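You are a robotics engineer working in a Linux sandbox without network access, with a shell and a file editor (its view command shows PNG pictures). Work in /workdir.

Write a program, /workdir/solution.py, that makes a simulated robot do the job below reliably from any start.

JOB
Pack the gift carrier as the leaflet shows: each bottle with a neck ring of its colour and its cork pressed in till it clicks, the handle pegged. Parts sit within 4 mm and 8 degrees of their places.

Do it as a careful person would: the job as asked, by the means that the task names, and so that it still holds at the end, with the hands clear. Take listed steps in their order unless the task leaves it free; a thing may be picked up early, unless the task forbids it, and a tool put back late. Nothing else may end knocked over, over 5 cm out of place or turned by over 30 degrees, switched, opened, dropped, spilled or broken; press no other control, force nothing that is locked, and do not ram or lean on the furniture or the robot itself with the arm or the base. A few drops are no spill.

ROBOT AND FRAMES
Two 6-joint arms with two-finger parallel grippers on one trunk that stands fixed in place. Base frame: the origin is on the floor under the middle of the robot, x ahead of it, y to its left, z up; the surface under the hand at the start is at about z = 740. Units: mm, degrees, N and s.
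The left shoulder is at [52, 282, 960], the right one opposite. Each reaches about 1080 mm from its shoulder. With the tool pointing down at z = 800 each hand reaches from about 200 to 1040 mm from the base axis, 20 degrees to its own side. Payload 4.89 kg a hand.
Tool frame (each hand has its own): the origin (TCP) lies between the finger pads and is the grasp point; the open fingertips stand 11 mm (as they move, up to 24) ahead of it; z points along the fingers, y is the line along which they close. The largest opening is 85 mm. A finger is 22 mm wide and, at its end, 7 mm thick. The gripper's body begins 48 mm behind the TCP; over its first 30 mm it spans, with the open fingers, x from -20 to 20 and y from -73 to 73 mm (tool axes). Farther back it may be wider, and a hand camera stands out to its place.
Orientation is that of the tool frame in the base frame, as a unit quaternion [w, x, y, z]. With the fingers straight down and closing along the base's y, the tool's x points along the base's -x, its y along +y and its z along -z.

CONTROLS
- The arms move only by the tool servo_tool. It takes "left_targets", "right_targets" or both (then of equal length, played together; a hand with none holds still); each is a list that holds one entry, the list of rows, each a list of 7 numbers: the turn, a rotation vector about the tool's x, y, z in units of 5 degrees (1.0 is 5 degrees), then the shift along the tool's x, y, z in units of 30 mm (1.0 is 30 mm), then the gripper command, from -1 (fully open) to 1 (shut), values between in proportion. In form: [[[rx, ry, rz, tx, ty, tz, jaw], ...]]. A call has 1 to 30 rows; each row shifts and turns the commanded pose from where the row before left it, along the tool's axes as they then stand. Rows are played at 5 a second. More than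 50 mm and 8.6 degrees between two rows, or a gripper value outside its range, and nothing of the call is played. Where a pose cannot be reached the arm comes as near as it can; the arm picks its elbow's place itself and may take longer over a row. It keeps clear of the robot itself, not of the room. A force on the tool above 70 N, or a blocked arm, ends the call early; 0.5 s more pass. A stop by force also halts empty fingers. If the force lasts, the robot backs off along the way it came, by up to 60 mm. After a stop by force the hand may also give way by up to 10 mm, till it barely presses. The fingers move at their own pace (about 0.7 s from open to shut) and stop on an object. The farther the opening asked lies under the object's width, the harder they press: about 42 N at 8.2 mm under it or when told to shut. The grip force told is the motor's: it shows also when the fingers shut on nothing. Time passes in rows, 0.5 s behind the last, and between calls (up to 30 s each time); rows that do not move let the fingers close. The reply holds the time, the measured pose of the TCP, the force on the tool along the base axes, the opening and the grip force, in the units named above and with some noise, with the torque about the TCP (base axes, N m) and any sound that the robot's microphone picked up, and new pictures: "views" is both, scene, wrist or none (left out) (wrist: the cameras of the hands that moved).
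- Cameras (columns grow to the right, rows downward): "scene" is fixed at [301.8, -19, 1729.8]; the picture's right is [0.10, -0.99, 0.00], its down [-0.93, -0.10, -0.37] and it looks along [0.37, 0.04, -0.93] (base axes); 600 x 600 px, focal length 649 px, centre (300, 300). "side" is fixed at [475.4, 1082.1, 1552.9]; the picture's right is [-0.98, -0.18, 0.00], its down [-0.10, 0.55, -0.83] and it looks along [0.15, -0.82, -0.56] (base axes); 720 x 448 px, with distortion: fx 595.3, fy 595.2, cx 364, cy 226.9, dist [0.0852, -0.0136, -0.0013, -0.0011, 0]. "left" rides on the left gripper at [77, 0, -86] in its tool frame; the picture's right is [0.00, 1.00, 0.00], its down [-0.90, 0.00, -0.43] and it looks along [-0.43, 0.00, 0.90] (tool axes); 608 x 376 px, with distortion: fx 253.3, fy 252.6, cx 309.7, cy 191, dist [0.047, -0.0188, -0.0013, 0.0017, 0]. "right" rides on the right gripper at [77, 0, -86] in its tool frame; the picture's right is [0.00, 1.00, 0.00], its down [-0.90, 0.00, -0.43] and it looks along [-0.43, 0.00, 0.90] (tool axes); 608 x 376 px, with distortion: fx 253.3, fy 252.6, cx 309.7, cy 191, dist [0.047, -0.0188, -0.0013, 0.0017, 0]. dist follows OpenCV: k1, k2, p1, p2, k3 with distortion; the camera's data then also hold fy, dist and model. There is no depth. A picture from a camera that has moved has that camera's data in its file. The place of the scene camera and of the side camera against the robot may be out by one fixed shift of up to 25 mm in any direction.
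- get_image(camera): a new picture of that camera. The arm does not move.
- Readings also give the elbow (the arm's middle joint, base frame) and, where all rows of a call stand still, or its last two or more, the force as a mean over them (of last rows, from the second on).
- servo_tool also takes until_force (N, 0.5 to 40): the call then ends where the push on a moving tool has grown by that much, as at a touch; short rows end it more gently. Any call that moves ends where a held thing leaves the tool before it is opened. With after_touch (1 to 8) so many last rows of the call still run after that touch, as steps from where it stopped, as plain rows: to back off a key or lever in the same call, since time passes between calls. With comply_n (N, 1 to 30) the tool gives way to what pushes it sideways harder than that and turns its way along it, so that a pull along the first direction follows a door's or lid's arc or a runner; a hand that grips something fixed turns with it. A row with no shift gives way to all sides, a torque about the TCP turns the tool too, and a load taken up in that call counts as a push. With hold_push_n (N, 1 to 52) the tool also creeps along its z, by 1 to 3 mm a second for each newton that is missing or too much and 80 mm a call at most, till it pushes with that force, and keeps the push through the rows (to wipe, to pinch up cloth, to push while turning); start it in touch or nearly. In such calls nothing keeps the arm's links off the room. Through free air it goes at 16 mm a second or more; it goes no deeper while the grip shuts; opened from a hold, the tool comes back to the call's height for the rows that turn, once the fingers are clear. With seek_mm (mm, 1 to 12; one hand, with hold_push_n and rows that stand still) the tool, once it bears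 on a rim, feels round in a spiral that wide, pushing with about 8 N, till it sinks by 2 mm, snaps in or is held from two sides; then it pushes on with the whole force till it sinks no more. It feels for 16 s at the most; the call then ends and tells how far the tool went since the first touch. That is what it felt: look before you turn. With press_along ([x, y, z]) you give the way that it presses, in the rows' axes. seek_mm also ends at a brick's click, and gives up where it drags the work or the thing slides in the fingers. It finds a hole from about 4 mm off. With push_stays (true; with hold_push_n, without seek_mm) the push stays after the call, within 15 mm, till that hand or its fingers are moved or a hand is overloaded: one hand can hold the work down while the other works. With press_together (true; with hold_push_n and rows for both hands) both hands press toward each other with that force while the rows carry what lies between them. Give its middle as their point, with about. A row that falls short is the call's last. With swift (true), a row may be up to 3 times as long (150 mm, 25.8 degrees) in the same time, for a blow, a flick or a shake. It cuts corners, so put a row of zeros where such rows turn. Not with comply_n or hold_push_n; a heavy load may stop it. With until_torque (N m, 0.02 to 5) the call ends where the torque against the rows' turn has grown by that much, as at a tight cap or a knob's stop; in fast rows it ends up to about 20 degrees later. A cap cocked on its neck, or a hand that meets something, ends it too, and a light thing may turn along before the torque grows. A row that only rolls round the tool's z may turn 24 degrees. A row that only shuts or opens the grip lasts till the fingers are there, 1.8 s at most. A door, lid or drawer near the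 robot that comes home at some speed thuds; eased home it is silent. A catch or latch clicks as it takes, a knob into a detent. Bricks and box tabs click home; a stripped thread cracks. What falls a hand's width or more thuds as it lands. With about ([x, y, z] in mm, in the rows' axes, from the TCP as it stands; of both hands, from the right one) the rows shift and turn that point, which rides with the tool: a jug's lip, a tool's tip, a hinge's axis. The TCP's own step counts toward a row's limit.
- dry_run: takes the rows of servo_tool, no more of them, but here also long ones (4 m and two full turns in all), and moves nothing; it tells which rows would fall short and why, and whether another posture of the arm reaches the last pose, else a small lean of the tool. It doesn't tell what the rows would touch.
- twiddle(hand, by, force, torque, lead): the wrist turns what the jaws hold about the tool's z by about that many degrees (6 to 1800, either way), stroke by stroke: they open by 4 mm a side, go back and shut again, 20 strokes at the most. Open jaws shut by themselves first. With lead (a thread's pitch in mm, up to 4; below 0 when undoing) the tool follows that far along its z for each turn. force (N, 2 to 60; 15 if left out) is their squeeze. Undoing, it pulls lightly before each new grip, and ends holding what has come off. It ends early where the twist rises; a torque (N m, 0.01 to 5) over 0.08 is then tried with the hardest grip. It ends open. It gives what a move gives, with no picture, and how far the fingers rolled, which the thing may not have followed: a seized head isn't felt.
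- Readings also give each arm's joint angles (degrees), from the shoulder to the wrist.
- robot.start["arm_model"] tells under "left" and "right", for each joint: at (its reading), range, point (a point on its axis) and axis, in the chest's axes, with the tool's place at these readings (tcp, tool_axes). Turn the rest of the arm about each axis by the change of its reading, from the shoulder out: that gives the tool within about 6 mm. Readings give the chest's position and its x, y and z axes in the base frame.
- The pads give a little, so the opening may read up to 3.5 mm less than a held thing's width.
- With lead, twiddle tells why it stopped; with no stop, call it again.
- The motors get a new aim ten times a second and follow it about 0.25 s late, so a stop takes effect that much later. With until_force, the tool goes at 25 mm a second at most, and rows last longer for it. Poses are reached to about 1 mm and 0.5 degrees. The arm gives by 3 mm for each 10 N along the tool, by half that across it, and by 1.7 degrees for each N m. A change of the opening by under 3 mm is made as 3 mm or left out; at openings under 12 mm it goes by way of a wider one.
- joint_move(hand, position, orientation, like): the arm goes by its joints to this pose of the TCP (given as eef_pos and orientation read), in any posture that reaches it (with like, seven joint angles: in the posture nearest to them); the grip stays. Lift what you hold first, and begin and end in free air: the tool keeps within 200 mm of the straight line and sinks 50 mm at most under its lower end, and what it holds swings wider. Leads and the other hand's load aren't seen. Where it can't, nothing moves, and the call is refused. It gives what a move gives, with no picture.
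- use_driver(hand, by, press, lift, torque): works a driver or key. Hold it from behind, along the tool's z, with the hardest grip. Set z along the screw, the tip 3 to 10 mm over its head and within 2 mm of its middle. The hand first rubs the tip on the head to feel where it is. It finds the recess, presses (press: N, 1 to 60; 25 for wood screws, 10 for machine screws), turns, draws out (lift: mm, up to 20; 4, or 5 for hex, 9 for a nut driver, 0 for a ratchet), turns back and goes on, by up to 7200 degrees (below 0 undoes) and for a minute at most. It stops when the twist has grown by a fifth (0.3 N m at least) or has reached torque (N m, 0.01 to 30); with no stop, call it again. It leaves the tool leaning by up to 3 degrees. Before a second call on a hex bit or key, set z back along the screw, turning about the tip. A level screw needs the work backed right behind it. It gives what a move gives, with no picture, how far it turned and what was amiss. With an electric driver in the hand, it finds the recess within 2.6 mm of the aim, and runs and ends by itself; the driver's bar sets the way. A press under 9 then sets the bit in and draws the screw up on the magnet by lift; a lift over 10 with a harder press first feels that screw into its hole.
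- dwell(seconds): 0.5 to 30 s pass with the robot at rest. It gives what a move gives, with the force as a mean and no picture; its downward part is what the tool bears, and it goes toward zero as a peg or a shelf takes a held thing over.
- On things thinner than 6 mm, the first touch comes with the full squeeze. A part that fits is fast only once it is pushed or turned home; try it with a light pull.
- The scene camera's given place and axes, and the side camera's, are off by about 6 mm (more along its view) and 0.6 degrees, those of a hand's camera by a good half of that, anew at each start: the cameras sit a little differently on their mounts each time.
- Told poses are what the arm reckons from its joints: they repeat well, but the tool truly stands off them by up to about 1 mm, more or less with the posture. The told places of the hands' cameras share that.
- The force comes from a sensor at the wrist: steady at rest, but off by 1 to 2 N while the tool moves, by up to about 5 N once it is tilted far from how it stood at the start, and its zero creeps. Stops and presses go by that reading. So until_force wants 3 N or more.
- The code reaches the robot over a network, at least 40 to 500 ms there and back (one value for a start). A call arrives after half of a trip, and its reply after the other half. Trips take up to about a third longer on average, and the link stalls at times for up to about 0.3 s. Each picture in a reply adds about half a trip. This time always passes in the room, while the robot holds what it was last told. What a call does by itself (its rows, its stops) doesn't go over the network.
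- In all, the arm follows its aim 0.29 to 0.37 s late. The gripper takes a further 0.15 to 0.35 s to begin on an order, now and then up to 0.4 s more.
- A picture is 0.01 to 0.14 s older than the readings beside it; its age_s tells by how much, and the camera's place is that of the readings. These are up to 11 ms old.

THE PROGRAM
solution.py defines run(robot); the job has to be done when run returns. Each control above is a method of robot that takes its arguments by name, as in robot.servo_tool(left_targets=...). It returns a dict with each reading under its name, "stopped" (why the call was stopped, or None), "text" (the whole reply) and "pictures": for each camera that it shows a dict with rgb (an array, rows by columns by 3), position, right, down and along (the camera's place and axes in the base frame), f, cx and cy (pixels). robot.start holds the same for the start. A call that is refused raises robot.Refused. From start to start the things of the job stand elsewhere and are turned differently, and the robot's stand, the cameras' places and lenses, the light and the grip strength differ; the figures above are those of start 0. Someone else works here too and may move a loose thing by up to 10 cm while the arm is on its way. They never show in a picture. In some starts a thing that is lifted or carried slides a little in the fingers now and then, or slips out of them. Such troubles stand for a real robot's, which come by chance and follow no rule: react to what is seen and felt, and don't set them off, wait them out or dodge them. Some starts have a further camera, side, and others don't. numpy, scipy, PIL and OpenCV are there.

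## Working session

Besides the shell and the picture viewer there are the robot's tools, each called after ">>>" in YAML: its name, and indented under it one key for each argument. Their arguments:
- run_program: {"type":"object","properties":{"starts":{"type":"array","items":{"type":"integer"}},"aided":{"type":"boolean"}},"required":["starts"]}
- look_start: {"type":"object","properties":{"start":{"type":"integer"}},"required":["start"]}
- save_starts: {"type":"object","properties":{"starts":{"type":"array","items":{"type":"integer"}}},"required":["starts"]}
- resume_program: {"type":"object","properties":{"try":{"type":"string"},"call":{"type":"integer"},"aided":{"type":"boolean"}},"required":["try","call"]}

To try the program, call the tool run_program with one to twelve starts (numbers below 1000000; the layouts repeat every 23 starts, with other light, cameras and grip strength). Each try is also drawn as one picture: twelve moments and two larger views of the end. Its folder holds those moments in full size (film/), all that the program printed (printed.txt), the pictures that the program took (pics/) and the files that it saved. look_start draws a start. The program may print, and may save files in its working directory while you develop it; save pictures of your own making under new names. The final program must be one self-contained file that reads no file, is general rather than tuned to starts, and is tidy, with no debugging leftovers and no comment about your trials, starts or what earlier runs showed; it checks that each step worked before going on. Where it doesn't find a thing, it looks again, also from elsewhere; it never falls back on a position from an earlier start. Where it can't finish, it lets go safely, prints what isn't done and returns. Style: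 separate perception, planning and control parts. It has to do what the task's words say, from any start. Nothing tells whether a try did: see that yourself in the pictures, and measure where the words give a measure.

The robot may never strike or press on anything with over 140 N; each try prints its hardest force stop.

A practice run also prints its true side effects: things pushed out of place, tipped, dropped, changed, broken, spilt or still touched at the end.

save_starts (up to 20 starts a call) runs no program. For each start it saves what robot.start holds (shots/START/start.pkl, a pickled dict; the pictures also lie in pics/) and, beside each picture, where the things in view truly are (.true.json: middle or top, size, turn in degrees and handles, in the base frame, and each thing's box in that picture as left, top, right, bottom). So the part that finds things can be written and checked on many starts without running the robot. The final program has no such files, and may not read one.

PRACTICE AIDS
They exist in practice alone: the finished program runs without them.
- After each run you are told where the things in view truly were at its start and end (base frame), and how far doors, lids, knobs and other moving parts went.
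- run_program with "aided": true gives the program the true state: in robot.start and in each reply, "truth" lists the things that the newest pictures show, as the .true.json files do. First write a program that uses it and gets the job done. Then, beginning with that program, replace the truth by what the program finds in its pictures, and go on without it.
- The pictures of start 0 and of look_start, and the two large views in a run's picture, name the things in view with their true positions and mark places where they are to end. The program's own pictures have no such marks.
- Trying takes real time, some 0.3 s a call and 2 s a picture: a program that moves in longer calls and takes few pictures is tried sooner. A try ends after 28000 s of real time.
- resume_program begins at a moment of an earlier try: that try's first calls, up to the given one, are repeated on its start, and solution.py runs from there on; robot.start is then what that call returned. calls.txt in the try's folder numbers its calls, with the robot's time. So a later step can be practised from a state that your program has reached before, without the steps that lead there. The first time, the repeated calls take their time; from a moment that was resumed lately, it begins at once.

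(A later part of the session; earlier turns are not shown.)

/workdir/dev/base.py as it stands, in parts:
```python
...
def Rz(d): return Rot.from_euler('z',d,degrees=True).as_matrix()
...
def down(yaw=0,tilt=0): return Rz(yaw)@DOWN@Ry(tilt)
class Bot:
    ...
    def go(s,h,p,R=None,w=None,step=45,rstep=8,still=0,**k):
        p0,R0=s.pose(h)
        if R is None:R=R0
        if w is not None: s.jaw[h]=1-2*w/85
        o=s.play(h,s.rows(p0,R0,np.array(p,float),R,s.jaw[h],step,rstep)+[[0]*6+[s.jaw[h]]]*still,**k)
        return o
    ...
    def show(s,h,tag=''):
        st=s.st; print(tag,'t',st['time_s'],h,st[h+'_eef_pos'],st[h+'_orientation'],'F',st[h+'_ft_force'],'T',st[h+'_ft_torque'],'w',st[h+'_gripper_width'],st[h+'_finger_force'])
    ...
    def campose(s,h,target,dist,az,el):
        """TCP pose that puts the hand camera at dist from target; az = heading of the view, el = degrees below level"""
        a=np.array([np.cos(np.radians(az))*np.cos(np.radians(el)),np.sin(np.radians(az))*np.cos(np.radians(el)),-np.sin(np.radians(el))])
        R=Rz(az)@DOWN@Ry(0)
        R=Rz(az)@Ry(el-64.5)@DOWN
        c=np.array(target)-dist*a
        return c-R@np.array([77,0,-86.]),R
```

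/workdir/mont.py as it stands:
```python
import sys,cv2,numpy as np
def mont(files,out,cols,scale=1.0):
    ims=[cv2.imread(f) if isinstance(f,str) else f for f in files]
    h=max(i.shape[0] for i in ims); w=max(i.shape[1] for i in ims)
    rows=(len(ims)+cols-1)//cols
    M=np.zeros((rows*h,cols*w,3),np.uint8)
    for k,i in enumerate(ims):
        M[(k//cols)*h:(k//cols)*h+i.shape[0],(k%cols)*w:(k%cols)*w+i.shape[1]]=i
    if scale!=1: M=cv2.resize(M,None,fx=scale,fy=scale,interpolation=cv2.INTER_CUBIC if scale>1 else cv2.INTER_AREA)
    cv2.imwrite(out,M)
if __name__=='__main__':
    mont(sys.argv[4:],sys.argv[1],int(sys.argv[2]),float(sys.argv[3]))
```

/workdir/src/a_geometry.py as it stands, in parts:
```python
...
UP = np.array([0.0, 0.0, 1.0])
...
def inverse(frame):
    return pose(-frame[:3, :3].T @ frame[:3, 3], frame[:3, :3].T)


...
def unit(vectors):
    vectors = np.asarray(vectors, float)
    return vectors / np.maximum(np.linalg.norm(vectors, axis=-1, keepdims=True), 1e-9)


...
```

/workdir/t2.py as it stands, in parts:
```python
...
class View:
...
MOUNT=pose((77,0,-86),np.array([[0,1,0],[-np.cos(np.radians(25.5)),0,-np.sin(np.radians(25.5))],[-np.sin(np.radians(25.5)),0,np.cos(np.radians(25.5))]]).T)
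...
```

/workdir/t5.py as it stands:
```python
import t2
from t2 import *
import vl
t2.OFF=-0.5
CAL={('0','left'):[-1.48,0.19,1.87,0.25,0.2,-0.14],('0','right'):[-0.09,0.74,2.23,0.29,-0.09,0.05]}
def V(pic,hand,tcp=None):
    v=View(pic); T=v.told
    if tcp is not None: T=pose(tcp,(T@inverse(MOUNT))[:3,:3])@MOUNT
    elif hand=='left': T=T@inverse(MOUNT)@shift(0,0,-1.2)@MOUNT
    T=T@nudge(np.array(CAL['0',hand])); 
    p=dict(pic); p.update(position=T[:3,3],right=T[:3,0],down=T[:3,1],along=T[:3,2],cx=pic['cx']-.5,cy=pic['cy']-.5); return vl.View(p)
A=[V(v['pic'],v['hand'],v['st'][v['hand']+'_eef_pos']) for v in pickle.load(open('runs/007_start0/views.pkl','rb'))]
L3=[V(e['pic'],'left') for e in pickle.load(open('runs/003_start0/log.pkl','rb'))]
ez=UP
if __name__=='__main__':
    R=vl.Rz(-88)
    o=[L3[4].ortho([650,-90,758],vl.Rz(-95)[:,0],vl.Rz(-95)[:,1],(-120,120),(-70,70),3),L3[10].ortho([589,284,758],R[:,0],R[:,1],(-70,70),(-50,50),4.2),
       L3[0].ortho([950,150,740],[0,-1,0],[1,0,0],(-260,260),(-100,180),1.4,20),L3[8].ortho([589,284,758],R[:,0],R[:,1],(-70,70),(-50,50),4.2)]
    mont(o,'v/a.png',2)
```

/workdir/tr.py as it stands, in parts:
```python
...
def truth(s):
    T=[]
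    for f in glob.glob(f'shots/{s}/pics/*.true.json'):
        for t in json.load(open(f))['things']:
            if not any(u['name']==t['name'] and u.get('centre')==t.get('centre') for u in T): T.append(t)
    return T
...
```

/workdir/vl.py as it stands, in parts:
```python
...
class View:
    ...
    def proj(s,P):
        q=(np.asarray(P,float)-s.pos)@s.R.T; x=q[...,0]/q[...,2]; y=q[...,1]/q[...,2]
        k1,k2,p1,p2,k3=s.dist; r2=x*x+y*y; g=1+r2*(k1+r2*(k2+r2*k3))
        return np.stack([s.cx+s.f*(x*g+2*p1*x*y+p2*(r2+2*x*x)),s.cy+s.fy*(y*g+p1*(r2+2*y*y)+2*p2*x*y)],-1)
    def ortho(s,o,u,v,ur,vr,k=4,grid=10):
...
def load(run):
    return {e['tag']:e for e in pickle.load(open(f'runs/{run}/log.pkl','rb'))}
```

View /workdir/v/a.png

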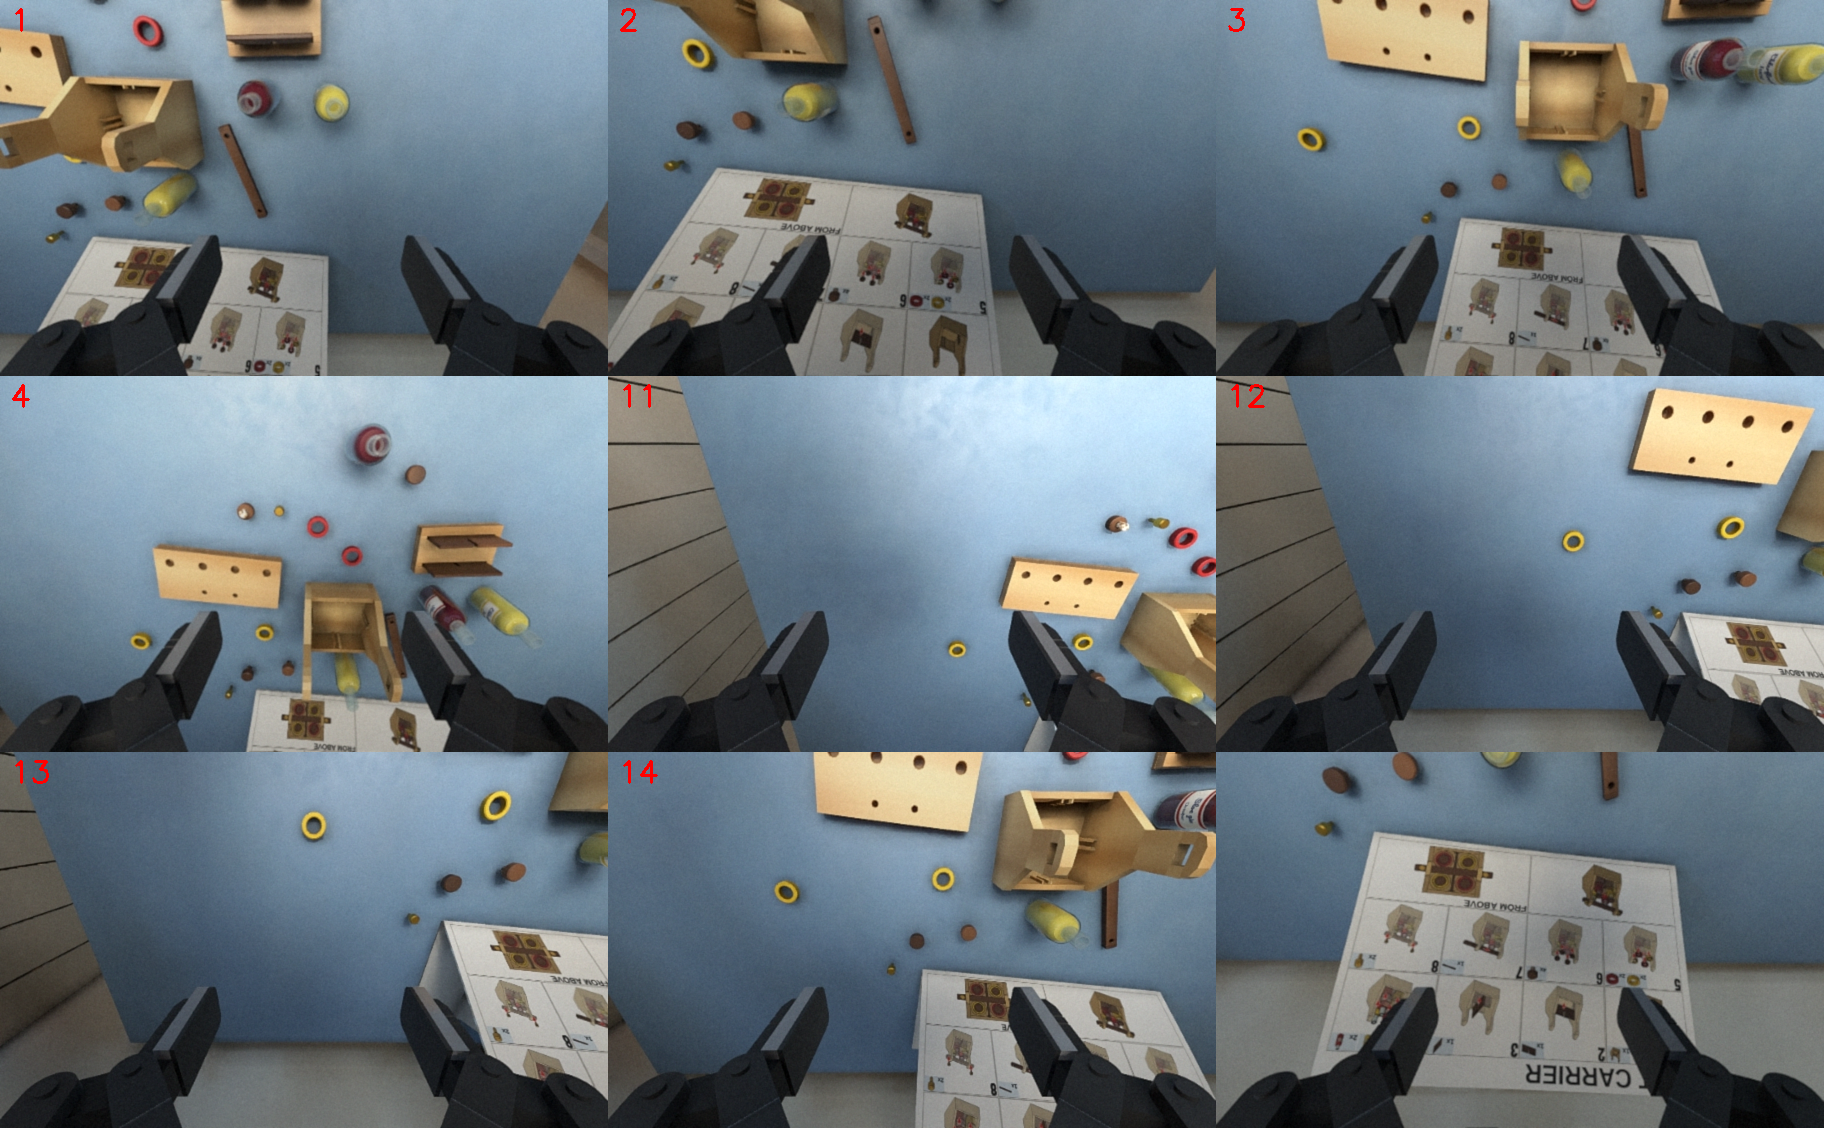

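```bash
cd /workdir && cat > t6.py <<'E'
from t5 import *
from scipy.optimize import least_squares
def tri(obs,x0=(900,100,750)):
    r=least_squares(lambda P:np.concatenate([v.proj(P)-u for v,u in obs]),x0); return r.x,np.abs(r.fun).max()
a,e=tri([(A[2],(717-608,168)),(A[14],(923-608,969-752)),(L3[0],(1375-1216,832-752)),(A[13],(444,921-752)),(A[3],(1461-1216,218))]); print(a,e)
b,e=tri([(A[2],(982-608,194)),(A[14],(1160-608,991-752)),(L3[0],(1675-1216,865-752)),(A[1],(329,256)),(A[3],(1697-1216,240))]); print(b,e)
d=unit(b-a); n=np.cross(d,UP); print(np.linalg.norm(b-a),n)
r=least_squares(lambda p:L3[0].proj(a+p[0]*n+p[1]*UP)-(1310-1216,1088-752),(200,200)); print(r.x,r.fun)
# board corners
c=[tri([(A[12],(1654-1216,389-376)),(A[4],(156,545-376)),(A[11],(1015-608,557-376))],(600,-200,750)),
 tri([(A[12],(1634-1216,470-376)),(A[4],(160,598-376)),(A[11],(1003-608,608-376)),(A[14],(820-608,812-752)),(A[3],(1334-1216,61))],(700,-200,750)),
 tri([(A[12],(1778-1216,485-376)),(A[4],(277,608-376)),(A[11],(1114-608,619-376)),(A[14],(967-608,831-752)),(A[3],(1485-1216,81))],(700,0,750))]
print(c)
print(tri([(A[12],(1692-1216,460-376)),(A[4],(204,592-376)),(A[11],(1046-608,603-376)),(A[14],(874-608,803-752)),(A[3],(1386-1216,51))],(700,0,750)))
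E
python3 t6.py; cat > t7.py <<'E'
import t2
from t2 import *
import vl
t2.OFF=-0.5
o=[]
for s,c in((4,(885,-355)),(5,None)):
    V=pickle.load(open(f'runs/007_start{s}/views.pkl','rb'))
    print([ (t['name'],t['centre'],t['tilt'],t['size']) for t in pickle.load(open(f'runs/007_start{s}/truth.pkl','rb')) if 'cork' in t['name']])
    for v in V:
        if v['hand']=='right' and v['tag']=='survey': o.append(v['pic']['rgb'][...,::-1])
mont([o[i] for i in (1,2,3,6,7,8)],'v/a.png',3)
E
python3 t7.py
```

```text
[914.56 -51.31 746.17] 0.6504958125350129
[960.5  368.12 742.29] 0.43518129919854687
421.9616377815682 [ 0.99 -0.11  0.  ]
[155.62 263.2 ] [-0. -0.]
[(array([ 584.48, -176.36,  751.45]), np.float64(0.992948416663495)), (array([ 674.64, -184.83,  758.86]), np.float64(2.703030952412945)), (array([695.27,   5.35, 761.46]), np.float64(1.164904243018782))]
(array([ 663.29, -114.43,  760.46]), np.float64(0.6478962387119509))
[('cork stopper', [935.0, 127.0, 753.0], 0, [24.0, 24.0, 26.0]), ('cork stopper', [1028.0, -180.0, 753.0], 0, [24.0, 24.0, 26.0])]
[('cork stopper', [678.0, -95.0, 753.0], 0, [24.0, 24.0, 26.0]), ('cork stopper', [925.0, 7.0, 753.0], 0, [24.0, 24.0, 26.0])]
```

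View /workdir/v/a.png

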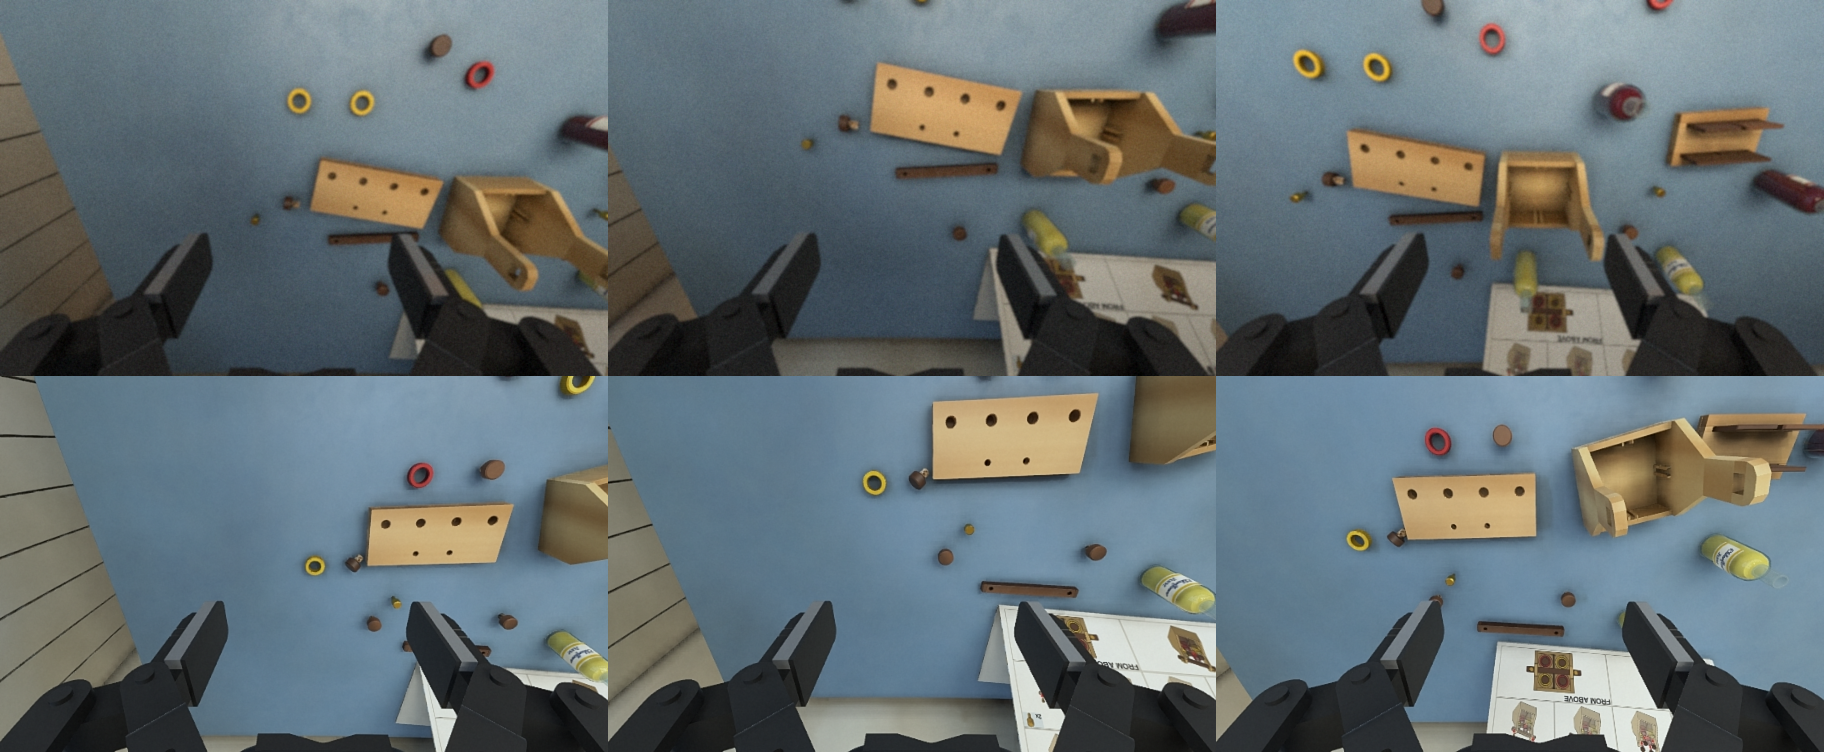

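```bash
cd /workdir && cat > dev/e6.py <<'E'
def run(robot):
    b=Bot(robot); out=[]
    def snap(h,tag):
        o=robot.servo_tool(**{h+'_targets':[[[0]*6+[b.jaw[h]]]]},views='wrist'); b.st.update(o)
        out.append(dict(tag=tag,hand=h,pic=o['pictures'][h],st={k:v for k,v in o.items() if k!='pictures'}))
    T=robot.start['truth']; c=[t for t in T if t['name']=='bottle carrier'][0]['centre']
    P=(885,-355,752) if abs(c[0]-CX4)<3 else P5
    h='right'
    b.go('left',[480,560,1080],down(0))
    b.go(h,[700,-330,1040],down(0))
    for az,el,d in [(0,62,190),(0,40,190),(50,50,190),(-50,50,190),(30,35,190),(-30,35,190)]:
        p,R=b.campose(h,P,d,az,el); b.go(h,p+[0,0,0],R); snap(h,'cork'); b.show(h)
    pickle.dump(out,open('views.pkl','wb'))
E
python3 - <<'E'
import t2
from t2 import *
import vl
from scipy.optimize import least_squares
def tri(obs,x0=(900,100,750)):
    r=least_squares(lambda P:np.concatenate([v.proj(P)-u for v,u in obs]),x0); return r.x,np.abs(r.fun).max()
V=[vl.View(v['pic']) for v in pickle.load(open(f'runs/007_start5/views.pkl','rb')) if v['hand']=='right' and v['tag']=='survey']
print(tri([(V[1],(354,563-376)),(V[2],(919-608,479-376)),(V[3],(1397-1216,538-376))]))
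print([t['centre'] for t in pickle.load(open('runs/007_start4/truth.pkl','rb')) if 'carrier' in t['name']])
E
```

```text
(array([ 813.22, -258.16,  752.53]), np.float64(0.3463351984002543))
[[852.0, -33.0, 828.0]]
```

```bash
cd /workdir && (cat dev/base.py; echo "CX4=852; P5=(813,-258,752)"; cat dev/e6.py) > solution.py
```

```text
(no output)
```

>>> run_program:
  starts: [5]
  aided: true

```text
start 5: the program ran to its end; ended at 27 s after 14 calls; force stops 0; side effects: none; picture: runs/008_start5/film.png
truly, at the start (base frame, mm): bottle carrier middle [731.0, 66.0, 828.0], turned 105.0 degrees; slotted divider middle [673.0, 215.0, 772.0], turned -90.0 degrees; slotted divider middle [717.0, 215.0, 772.0], turned -90.0 degrees; small sloe gin bottle middle [687.0, 320.0, 800.0], turned -134.0 degrees; neck ring middle [559.0, -96.0, 746.0], turned 8.0 degrees; small sloe gin bottle middle [590.0, 89.0, 800.0], turned -144.0 degrees; neck ring middle [685.0, -182.0, 746.0], turned 124.0 degrees; small elderflower bottle middle [833.0, 228.0, 800.0], turned 7.0 degrees; neck ring middle [823.0, -326.0, 746.0], turned 25.0 degrees; small elderflower bottle middle [974.0, 122.0, 800.0], turned -38.0 degrees; neck ring middle [578.0, -17.0, 746.0], turned -108.0 degrees; handle bar middle [998.0, -75.0, 746.0], turned -94.0 degrees; brass peg middle [887.0, -188.0, 754.0], turned -15.0 degrees; brass peg middle [525.0, -248.0, 754.0], turned -17.0 degrees; cork stopper middle [678.0, -95.0, 753.0], turned 130.0 degrees; cork stopper middle [925.0, 7.0, 753.0], turned -55.0 degrees
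truly, at the end (base frame, mm): bottle carrier middle [731.0, 66.0, 828.0], turned 105.0 degrees; slotted divider middle [673.0, 215.0, 772.0], turned -90.0 degrees; slotted divider middle [717.0, 215.0, 772.0], turned -90.0 degrees; small sloe gin bottle middle [687.0, 320.0, 800.0], turned -134.0 degrees; neck ring middle [559.0, -96.0, 746.0], turned 8.0 degrees; small sloe gin bottle middle [590.0, 89.0, 800.0], turned -144.0 degrees; neck ring middle [685.0, -182.0, 746.0], turned 124.0 degrees; small elderflower bottle middle [833.0, 228.0, 800.0], turned 7.0 degrees; neck ring middle [823.0, -326.0, 746.0], turned 25.0 degrees; small elderflower bottle middle [974.0, 122.0, 800.0], turned -38.0 degrees; neck ring middle [578.0, -17.0, 746.0], turned -108.0 degrees; handle bar middle [998.0, -75.0, 746.0], turned -94.0 degrees; brass peg middle [887.0, -188.0, 754.0], turned -15.0 degrees; brass peg middle [525.0, -248.0, 754.0], turned -17.0 degrees; cork stopper middle [678.0, -95.0, 753.0], turned 130.0 degrees; cork stopper middle [925.0, 7.0, 753.0], turned -55.0 degrees
 t 8.7 right [805.1, -257.7, 837.4] [0.021, 0.001, 1.0, 0.002] F [-1.0, -0.1, 0.1] T [0.0, -0.16, 0.03] w 85.2 0.0
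 t 11.2 right [773.4, -258.3, 828.1] [0.212, 0.001, 0.977, 0.0] F [-0.7, -1.6, -0.3] T [0.24, -0.11, 0.13] w 85.2 0.0
 t 14.5 right [795.7, -277.6, 834.1] [0.113, -0.419, 0.899, 0.053] F [-1.2, -0.1, -0.1] T [0.01, -0.17, -0.03] w 85.2 0.1
 t 19.3 right [796.6, -237.8, 833.9] [0.116, 0.417, 0.9, -0.051] F [-1.5, -0.8, -0.7] T [0.1, -0.23, 0.09] w 85.2 0.2
 t 23.4 right [772.8, -281.4, 823.4] [0.245, -0.249, 0.935, 0.065] F [-1.4, -0.7, 0.3] T [0.08, -0.17, 0.02] w 85.2 0.1
 t 26.9 right [772.6, -234.6, 824.1] [0.246, 0.25, 0.934, -0.065] F [-1.9, -1.6, -0.7] T [0.19, -0.27, 0.2] w 85.2 0.1
```

```bash
cd /workdir && python3 - <<'E'
from t2 import *
import vl
V=[vl.View(v['pic']) for v in pickle.load(open(f'runs/008_start5/views.pkl','rb'))]
o=[]
for v in V:
    r=v.R[0]; d=-v.R[1]
    o.append(v.ortho([813,-258,752],r,d,(-35,35),(-30,30),8,5))
mont(o,'v/a.png',3)
E
```

```text
(no output)
```

View /workdir/v/a.png

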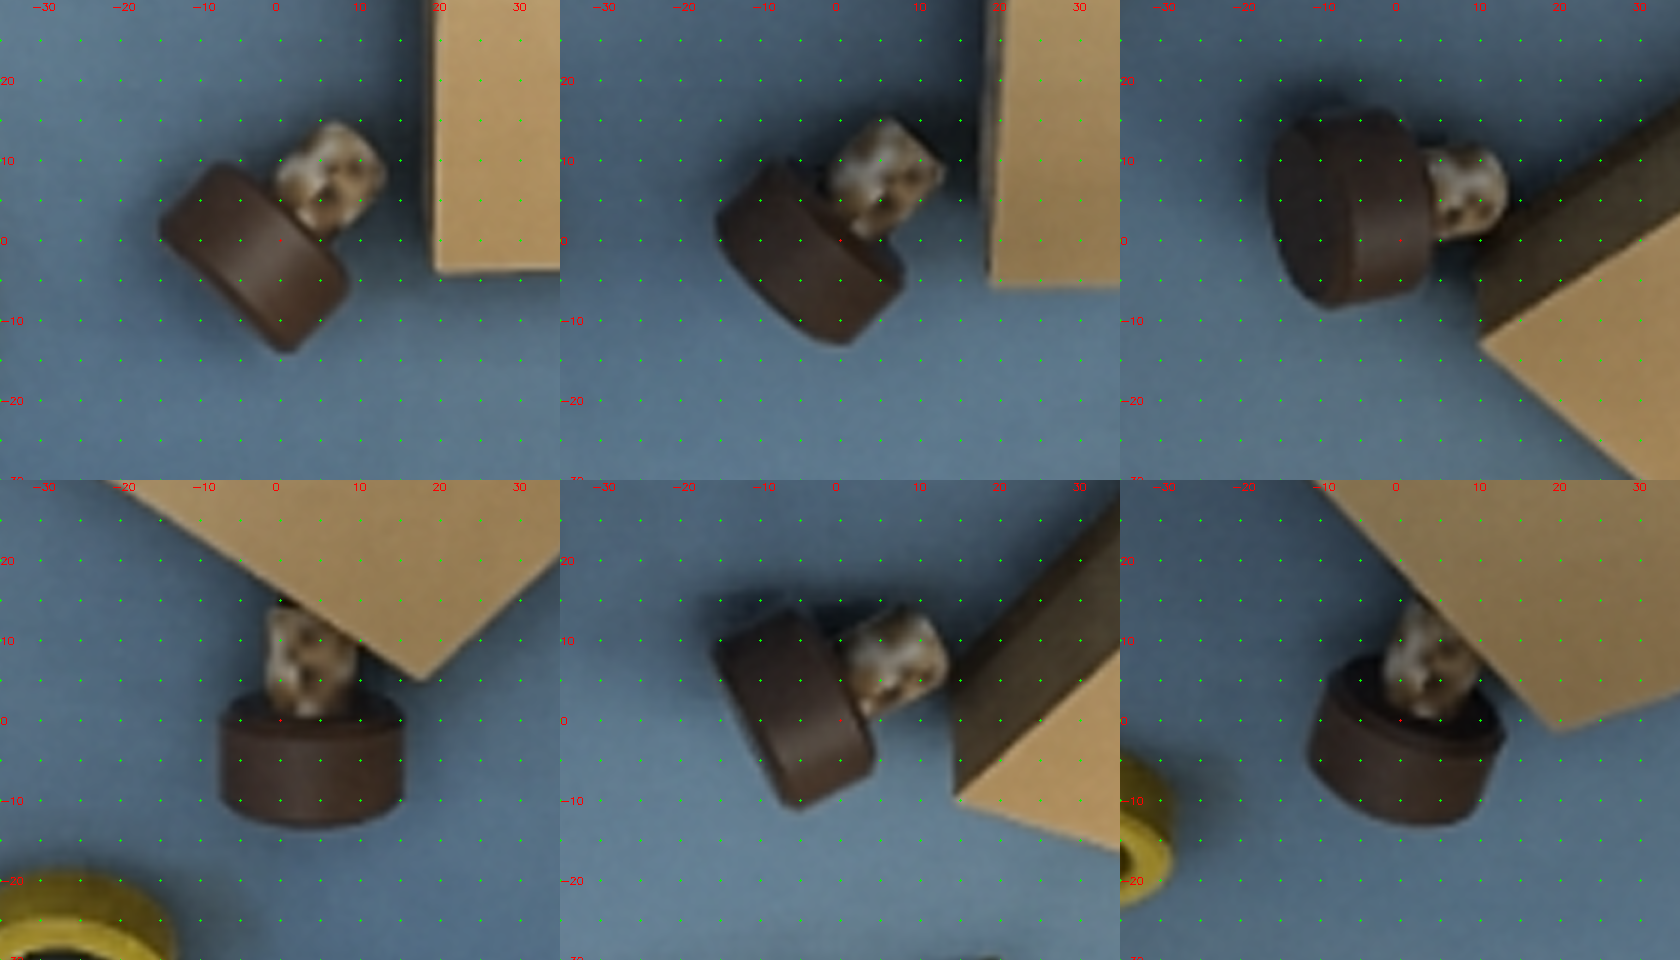

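```bash
cd /workdir && python3 - <<'E'
import pickle
for s in (0,7):
    d=pickle.load(open(f'shots/{s}/start.pkl','rb'))
    print([k for k in d])
    if s==0:
        for h in('left','right'):
            m=d['arm_model'][h]
            for k,v in m.items():
                if isinstance(v,list) and isinstance(v[0],dict):
                    for j in v: print(h,j)
                else: print(h,k,v)
    print({k:v for k,v in d.items() if 'chest' in k or 'joint' in k or 'eef' in k or 'orient' in k})
V=pickle.load(open('runs/008_start5/views.pkl','rb')); print(V[2]['st']['text']); print({k:v for k,v in V[2]['pic'].items() if k!='rgb'})
E
python3 - <<'E'
import sys; sys.path.insert(0,'/workdir')
import os; os.chdir('/workdir')
from t5 import *
L4=pickle.load(open('runs/004_start0/log.pkl','rb')); print([e['tag'] for e in L4]); print([e['tag'] for e in pickle.load(open('runs/003_start0/log.pkl','rb'))])
mont([e['pic']['rgb'][...,::-1] for e in L4 if e['cam']!='side' and e['cam']!='scene'],'v/a.png',4,0.8)
E
```

```text
['stopped', 'text', 'time_s', 'left_eef_pos', 'left_orientation', 'left_ft_force', 'left_ft_torque', 'left_gripper_width', 'left_finger_force', 'left_joint angles', 'left_elbow', 'right_eef_pos', 'right_orientation', 'right_ft_force', 'right_ft_torque', 'right_gripper_width', 'right_finger_force', 'right_joint angles', 'right_elbow', 'chest position', 'chest axes', 'pictures', 'arm_model']
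left at [3.23, 13.26, 0.0, 80.82, 94.17, 90.01, 3.26]
left range [[-170.0, 170.0], [-95.0, 112.0], [0.0, 0.0], [2.0, 164.0], [-66.0, 273.0], [-170.0, 170.0], [-175.0, 175.0]]
left point [[60.0, 420.0, 0.0], [52.2, 282.2, 0.0], [52.2, 282.2, 0.0], [156.9, 407.5, 413.7], [547.3, 385.5, 385.8], [540.2, 258.7, 385.8], [640.2, 253.0, 285.9]]
left axis [[0.0, 0.0, -1.0], [0.0564, 0.9984, 0.0], [0.0, 0.0, 0.0], [0.0564, 0.9984, 0.0], [-0.0564, -0.9984, 0.0], [0.9984, -0.0564, 0.0015], [-0.0015, 0.0, 1.0]]
left slides [False, False, False, False, False, False, False]
left tcp [640.4, 253.0, 143.9]
left tool_axes [[-1.0, -0.0005, -0.0015], [-0.0005, 1.0, 0.0], [0.0015, 0.0, -1.0]]
right at [3.16, 1.12, 0.0, 97.97, 99.1, 90.02, 3.16]
right range [[-170.0, 170.0], [-95.0, 112.0], [0.0, 0.0], [2.0, 164.0], [-66.0, 273.0], [-170.0, 170.0], [-175.0, 175.0]]
right point [[60.0, -420.0, 0.0], [52.4, -282.2, 0.0], [52.4, -282.2, 0.0], [67.9, -412.6, 424.9], [454.4, -391.3, 362.9], [447.4, -264.4, 362.9], [547.3, -259.0, 262.9]]
right axis [[0.0, 0.0, 1.0], [-0.055, 0.9985, 0.0], [0.0, 0.0, 0.0], [-0.055, 0.9985, 0.0], [0.055, -0.9985, 0.0], [-0.9985, -0.055, 0.0], [0.0, -0.0004, -1.0]]
right slides [False, False, False, False, False, False, False]
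right tcp [547.3, -259.0, 120.9]
right tool_axes [[-1.0, 0.0001, 0.0], [0.0001, 1.0, -0.0004], [0.0, -0.0004, -1.0]]
{'left_eef_pos': [640.3, 252.9, 1104.1], 'left_orientation': [0.001, 0.0, 1.0, 0.0], 'left_joint angles': [3.2, 13.3, 0.0, 80.8, 94.2, 90.0, 3.3], 'right_eef_pos': [547.1, -259.1, 1081.0], 'right_orientation': [0.0, 0.0, 1.0, 0.0], 'right_joint angles': [3.2, 1.1, 0.0, 98.0, 99.1, 90.0, 3.2], 'chest position': [0.1, -0.0, 960.1], 'chest axes': [[1.0, -0.0002, 0.0], [0.0002, 1.0, 0.0], [0.0, 0.0, 1.0]]}
['stopped', 'text', 'time_s', 'left_eef_pos', 'left_orientation', 'left_ft_force', 'left_ft_torque', 'left_gripper_width', 'left_finger_force', 'left_joint angles', 'left_elbow', 'right_eef_pos', 'right_orientation', 'right_ft_force', 'right_ft_torque', 'right_gripper_width', 'right_finger_force', 'right_joint angles', 'right_elbow', 'chest position', 'chest axes', 'pictures', 'arm_model']
{'left_eef_pos': [640.3, 396.7, 1027.5], 'left_orientation': [0.0, 0.0, 1.0, 0.0], 'left_joint angles': [-11.0, 12.0, 0.0, 93.8, 105.7, 90.0, -11.1], 'right_eef_pos': [525.4, -196.0, 1054.3], 'right_orientation': [0.0, 0.001, 1.0, 0.0], 'right_joint angles': [10.6, 2.2, 0.0, 100.8, 103.0, 90.0, 10.7], 'chest position': [-0.0, 0.0, 960.0], 'chest axes': [[1.0, -0.0002, 0.0], [0.0002, 1.0, 0.0], [0.0, 0.0, 1.0]]}
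time_s: 14.5
left_eef_pos: [479.7, 559.7, 1079.9]
left_orientation: [-0.001, 0.001, 1.0, -0.001]
left_ft_force: [0.5, 0.6, 0.6]
left_mean force: [0.39, 0.38, 0.32]
left_ft_torque: [-0.1, 0.07, 0.0]
left_gripper_width: 85.2
left_finger_force: 0.0
left_joint angles: [-36.1, -8.9, 0.0, 107.4, 98.4, 90.0, -36.2]
left_elbow: [10.9, 376.0, 1380.0]
right_eef_pos: [795.7, -277.6, 834.1]
right_orientation: [0.113, -0.419, 0.899, 0.053]
right_ft_force: [-1.2, -0.1, -0.1]
right_mean force: [-1.05, 0.0, 0.01]
right_ft_torque: [0.01, -0.17, -0.03]
right_gripper_width: 85.2
right_finger_force: 0.1
right_joint angles: [-3.1, 40.3, 0.0, 85.7, 134.8, 78.6, -52.3]
right_elbow: [335.0, -428.0, 1284.1]
right joints allow a turn about the tool's z of: [220.0, -120.0]
chest position: [0.2, 0.1, 959.8]
chest axes: [[1.0, 0.0, 0.0], [0.0, 1.0, 0.0], [0.0, 0.0, 1.0]]
{'position': array([ 734.6, -350.4,  898.8]), 'right': array([-7.669e-01,  6.418e-01, -6.000e-04]), 'down': array([0.4928, 0.5894, 0.6402]), 'along': array([ 0.4112,  0.4905, -0.7683]), 'f': 253.3, 'cx': 309.7, 'cy': 191.0, 'fy': 252.6, 'dist': array([ 0.047 , -0.0188, -0.0013,  0.0017,  0.    ]), 'model': 'radial', 'age_s': 0.039}
['c0', 'c1', 'c2', 'c3', 'ear', 'ear2', 'small1', 'small2', 'small3', 'gside85', 'gside40', 'gside0', 'gfront0', 'own0', 'gfront20', 'own20', 'gfront40', 'own40', 'gfront85', 'own85', 'side', 'scene']
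['leaf', 'leaf2', 'leaf3', 'leaf4', 'carrier top', 'carrier', 'carrier side', 'carrier diag', 'div', 'div', 'bottles', 'small']
```

View /workdir/v/a.png

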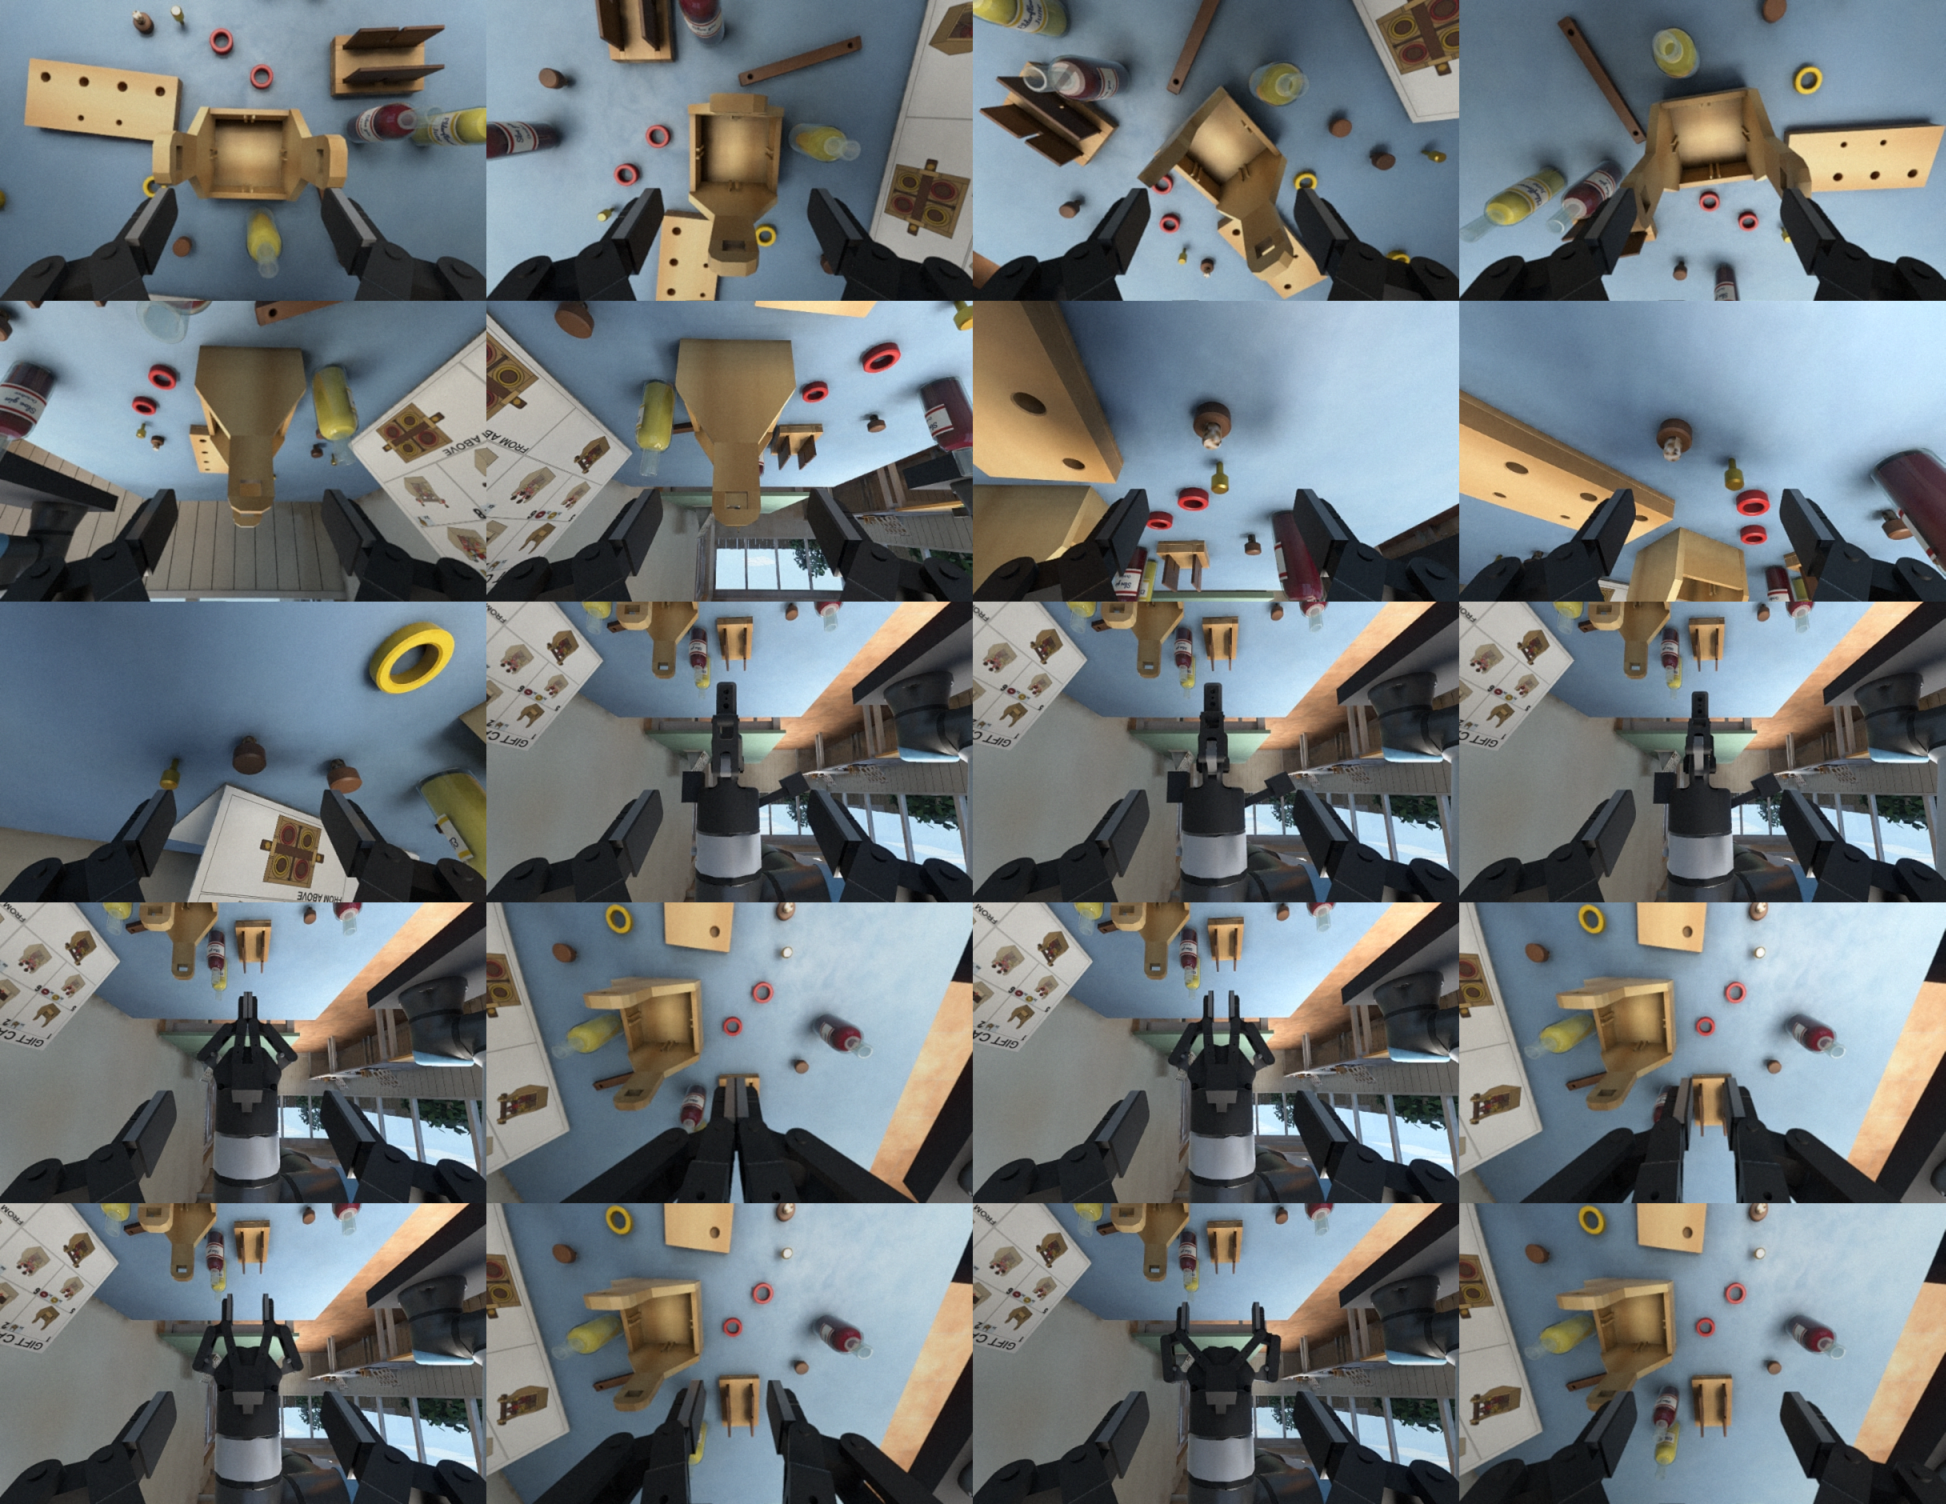

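```bash
cd /workdir && python3 - <<'E'
from t5 import *
L4={e['tag']:e for e in pickle.load(open('runs/004_start0/log.pkl','rb'))}
def gam(im,g=.55): return cv2.LUT(im,(255*(np.arange(256)/255)**g).astype(np.uint8))
o=[]
for w in (0,20,40,85):
    e=L4[f'gfront{w}']; own=L4[f'own{w}']
    T=View(own['pic']).told@inverse(MOUNT)
    v=V(e['pic'],e['cam'],(View(e['pic']).told@inverse(MOUNT))[:3,3])
    side=np.sign((v.pos-T[:3,3])@T[:3,0])
    o.append(gam(v.ortho(T[:3,3]+side*12*T[:3,0],T[:3,1],T[:3,2],(-85,85),(-110,35),2.8,10)))
print(e['cam'],own['cam'],side)
d=L3[8]; R=vl.Rz(-88)
o.append(gam(L3[8].ortho([567-2.5,283,746],R[:,0],UP,(-55,55),(-10,60),4.3,10),.6))
o.append(gam(L3[9].ortho([567-2.5,283,746],R[:,0],UP,(-55,55),(-10,60),4.3,10),.6))
o.append(gam(L3[9].ortho([611+2.5,285,746],R[:,0],UP,(-55,55),(-10,60),4.3,10),.6))
v=V(L4['ear']['pic'],L4['ear']['cam'],(View(L4['ear']['pic']).told@inverse(MOUNT))[:3,3]); c=np.array([809,126,740.]); r=unit(np.cross(c-v.pos,UP))
o.append(v.ortho(c,r,UP,(-50,50),(40,130),4.5,10))
print(L3[8].pos,L3[9].pos,v.pos)
mont(o,'v/a.png',4)
E
```

```text
right left 1.0
[476.83 282.52 933.26] [538.1  369.52 985.68] [708.22 319.42 940.38]
```

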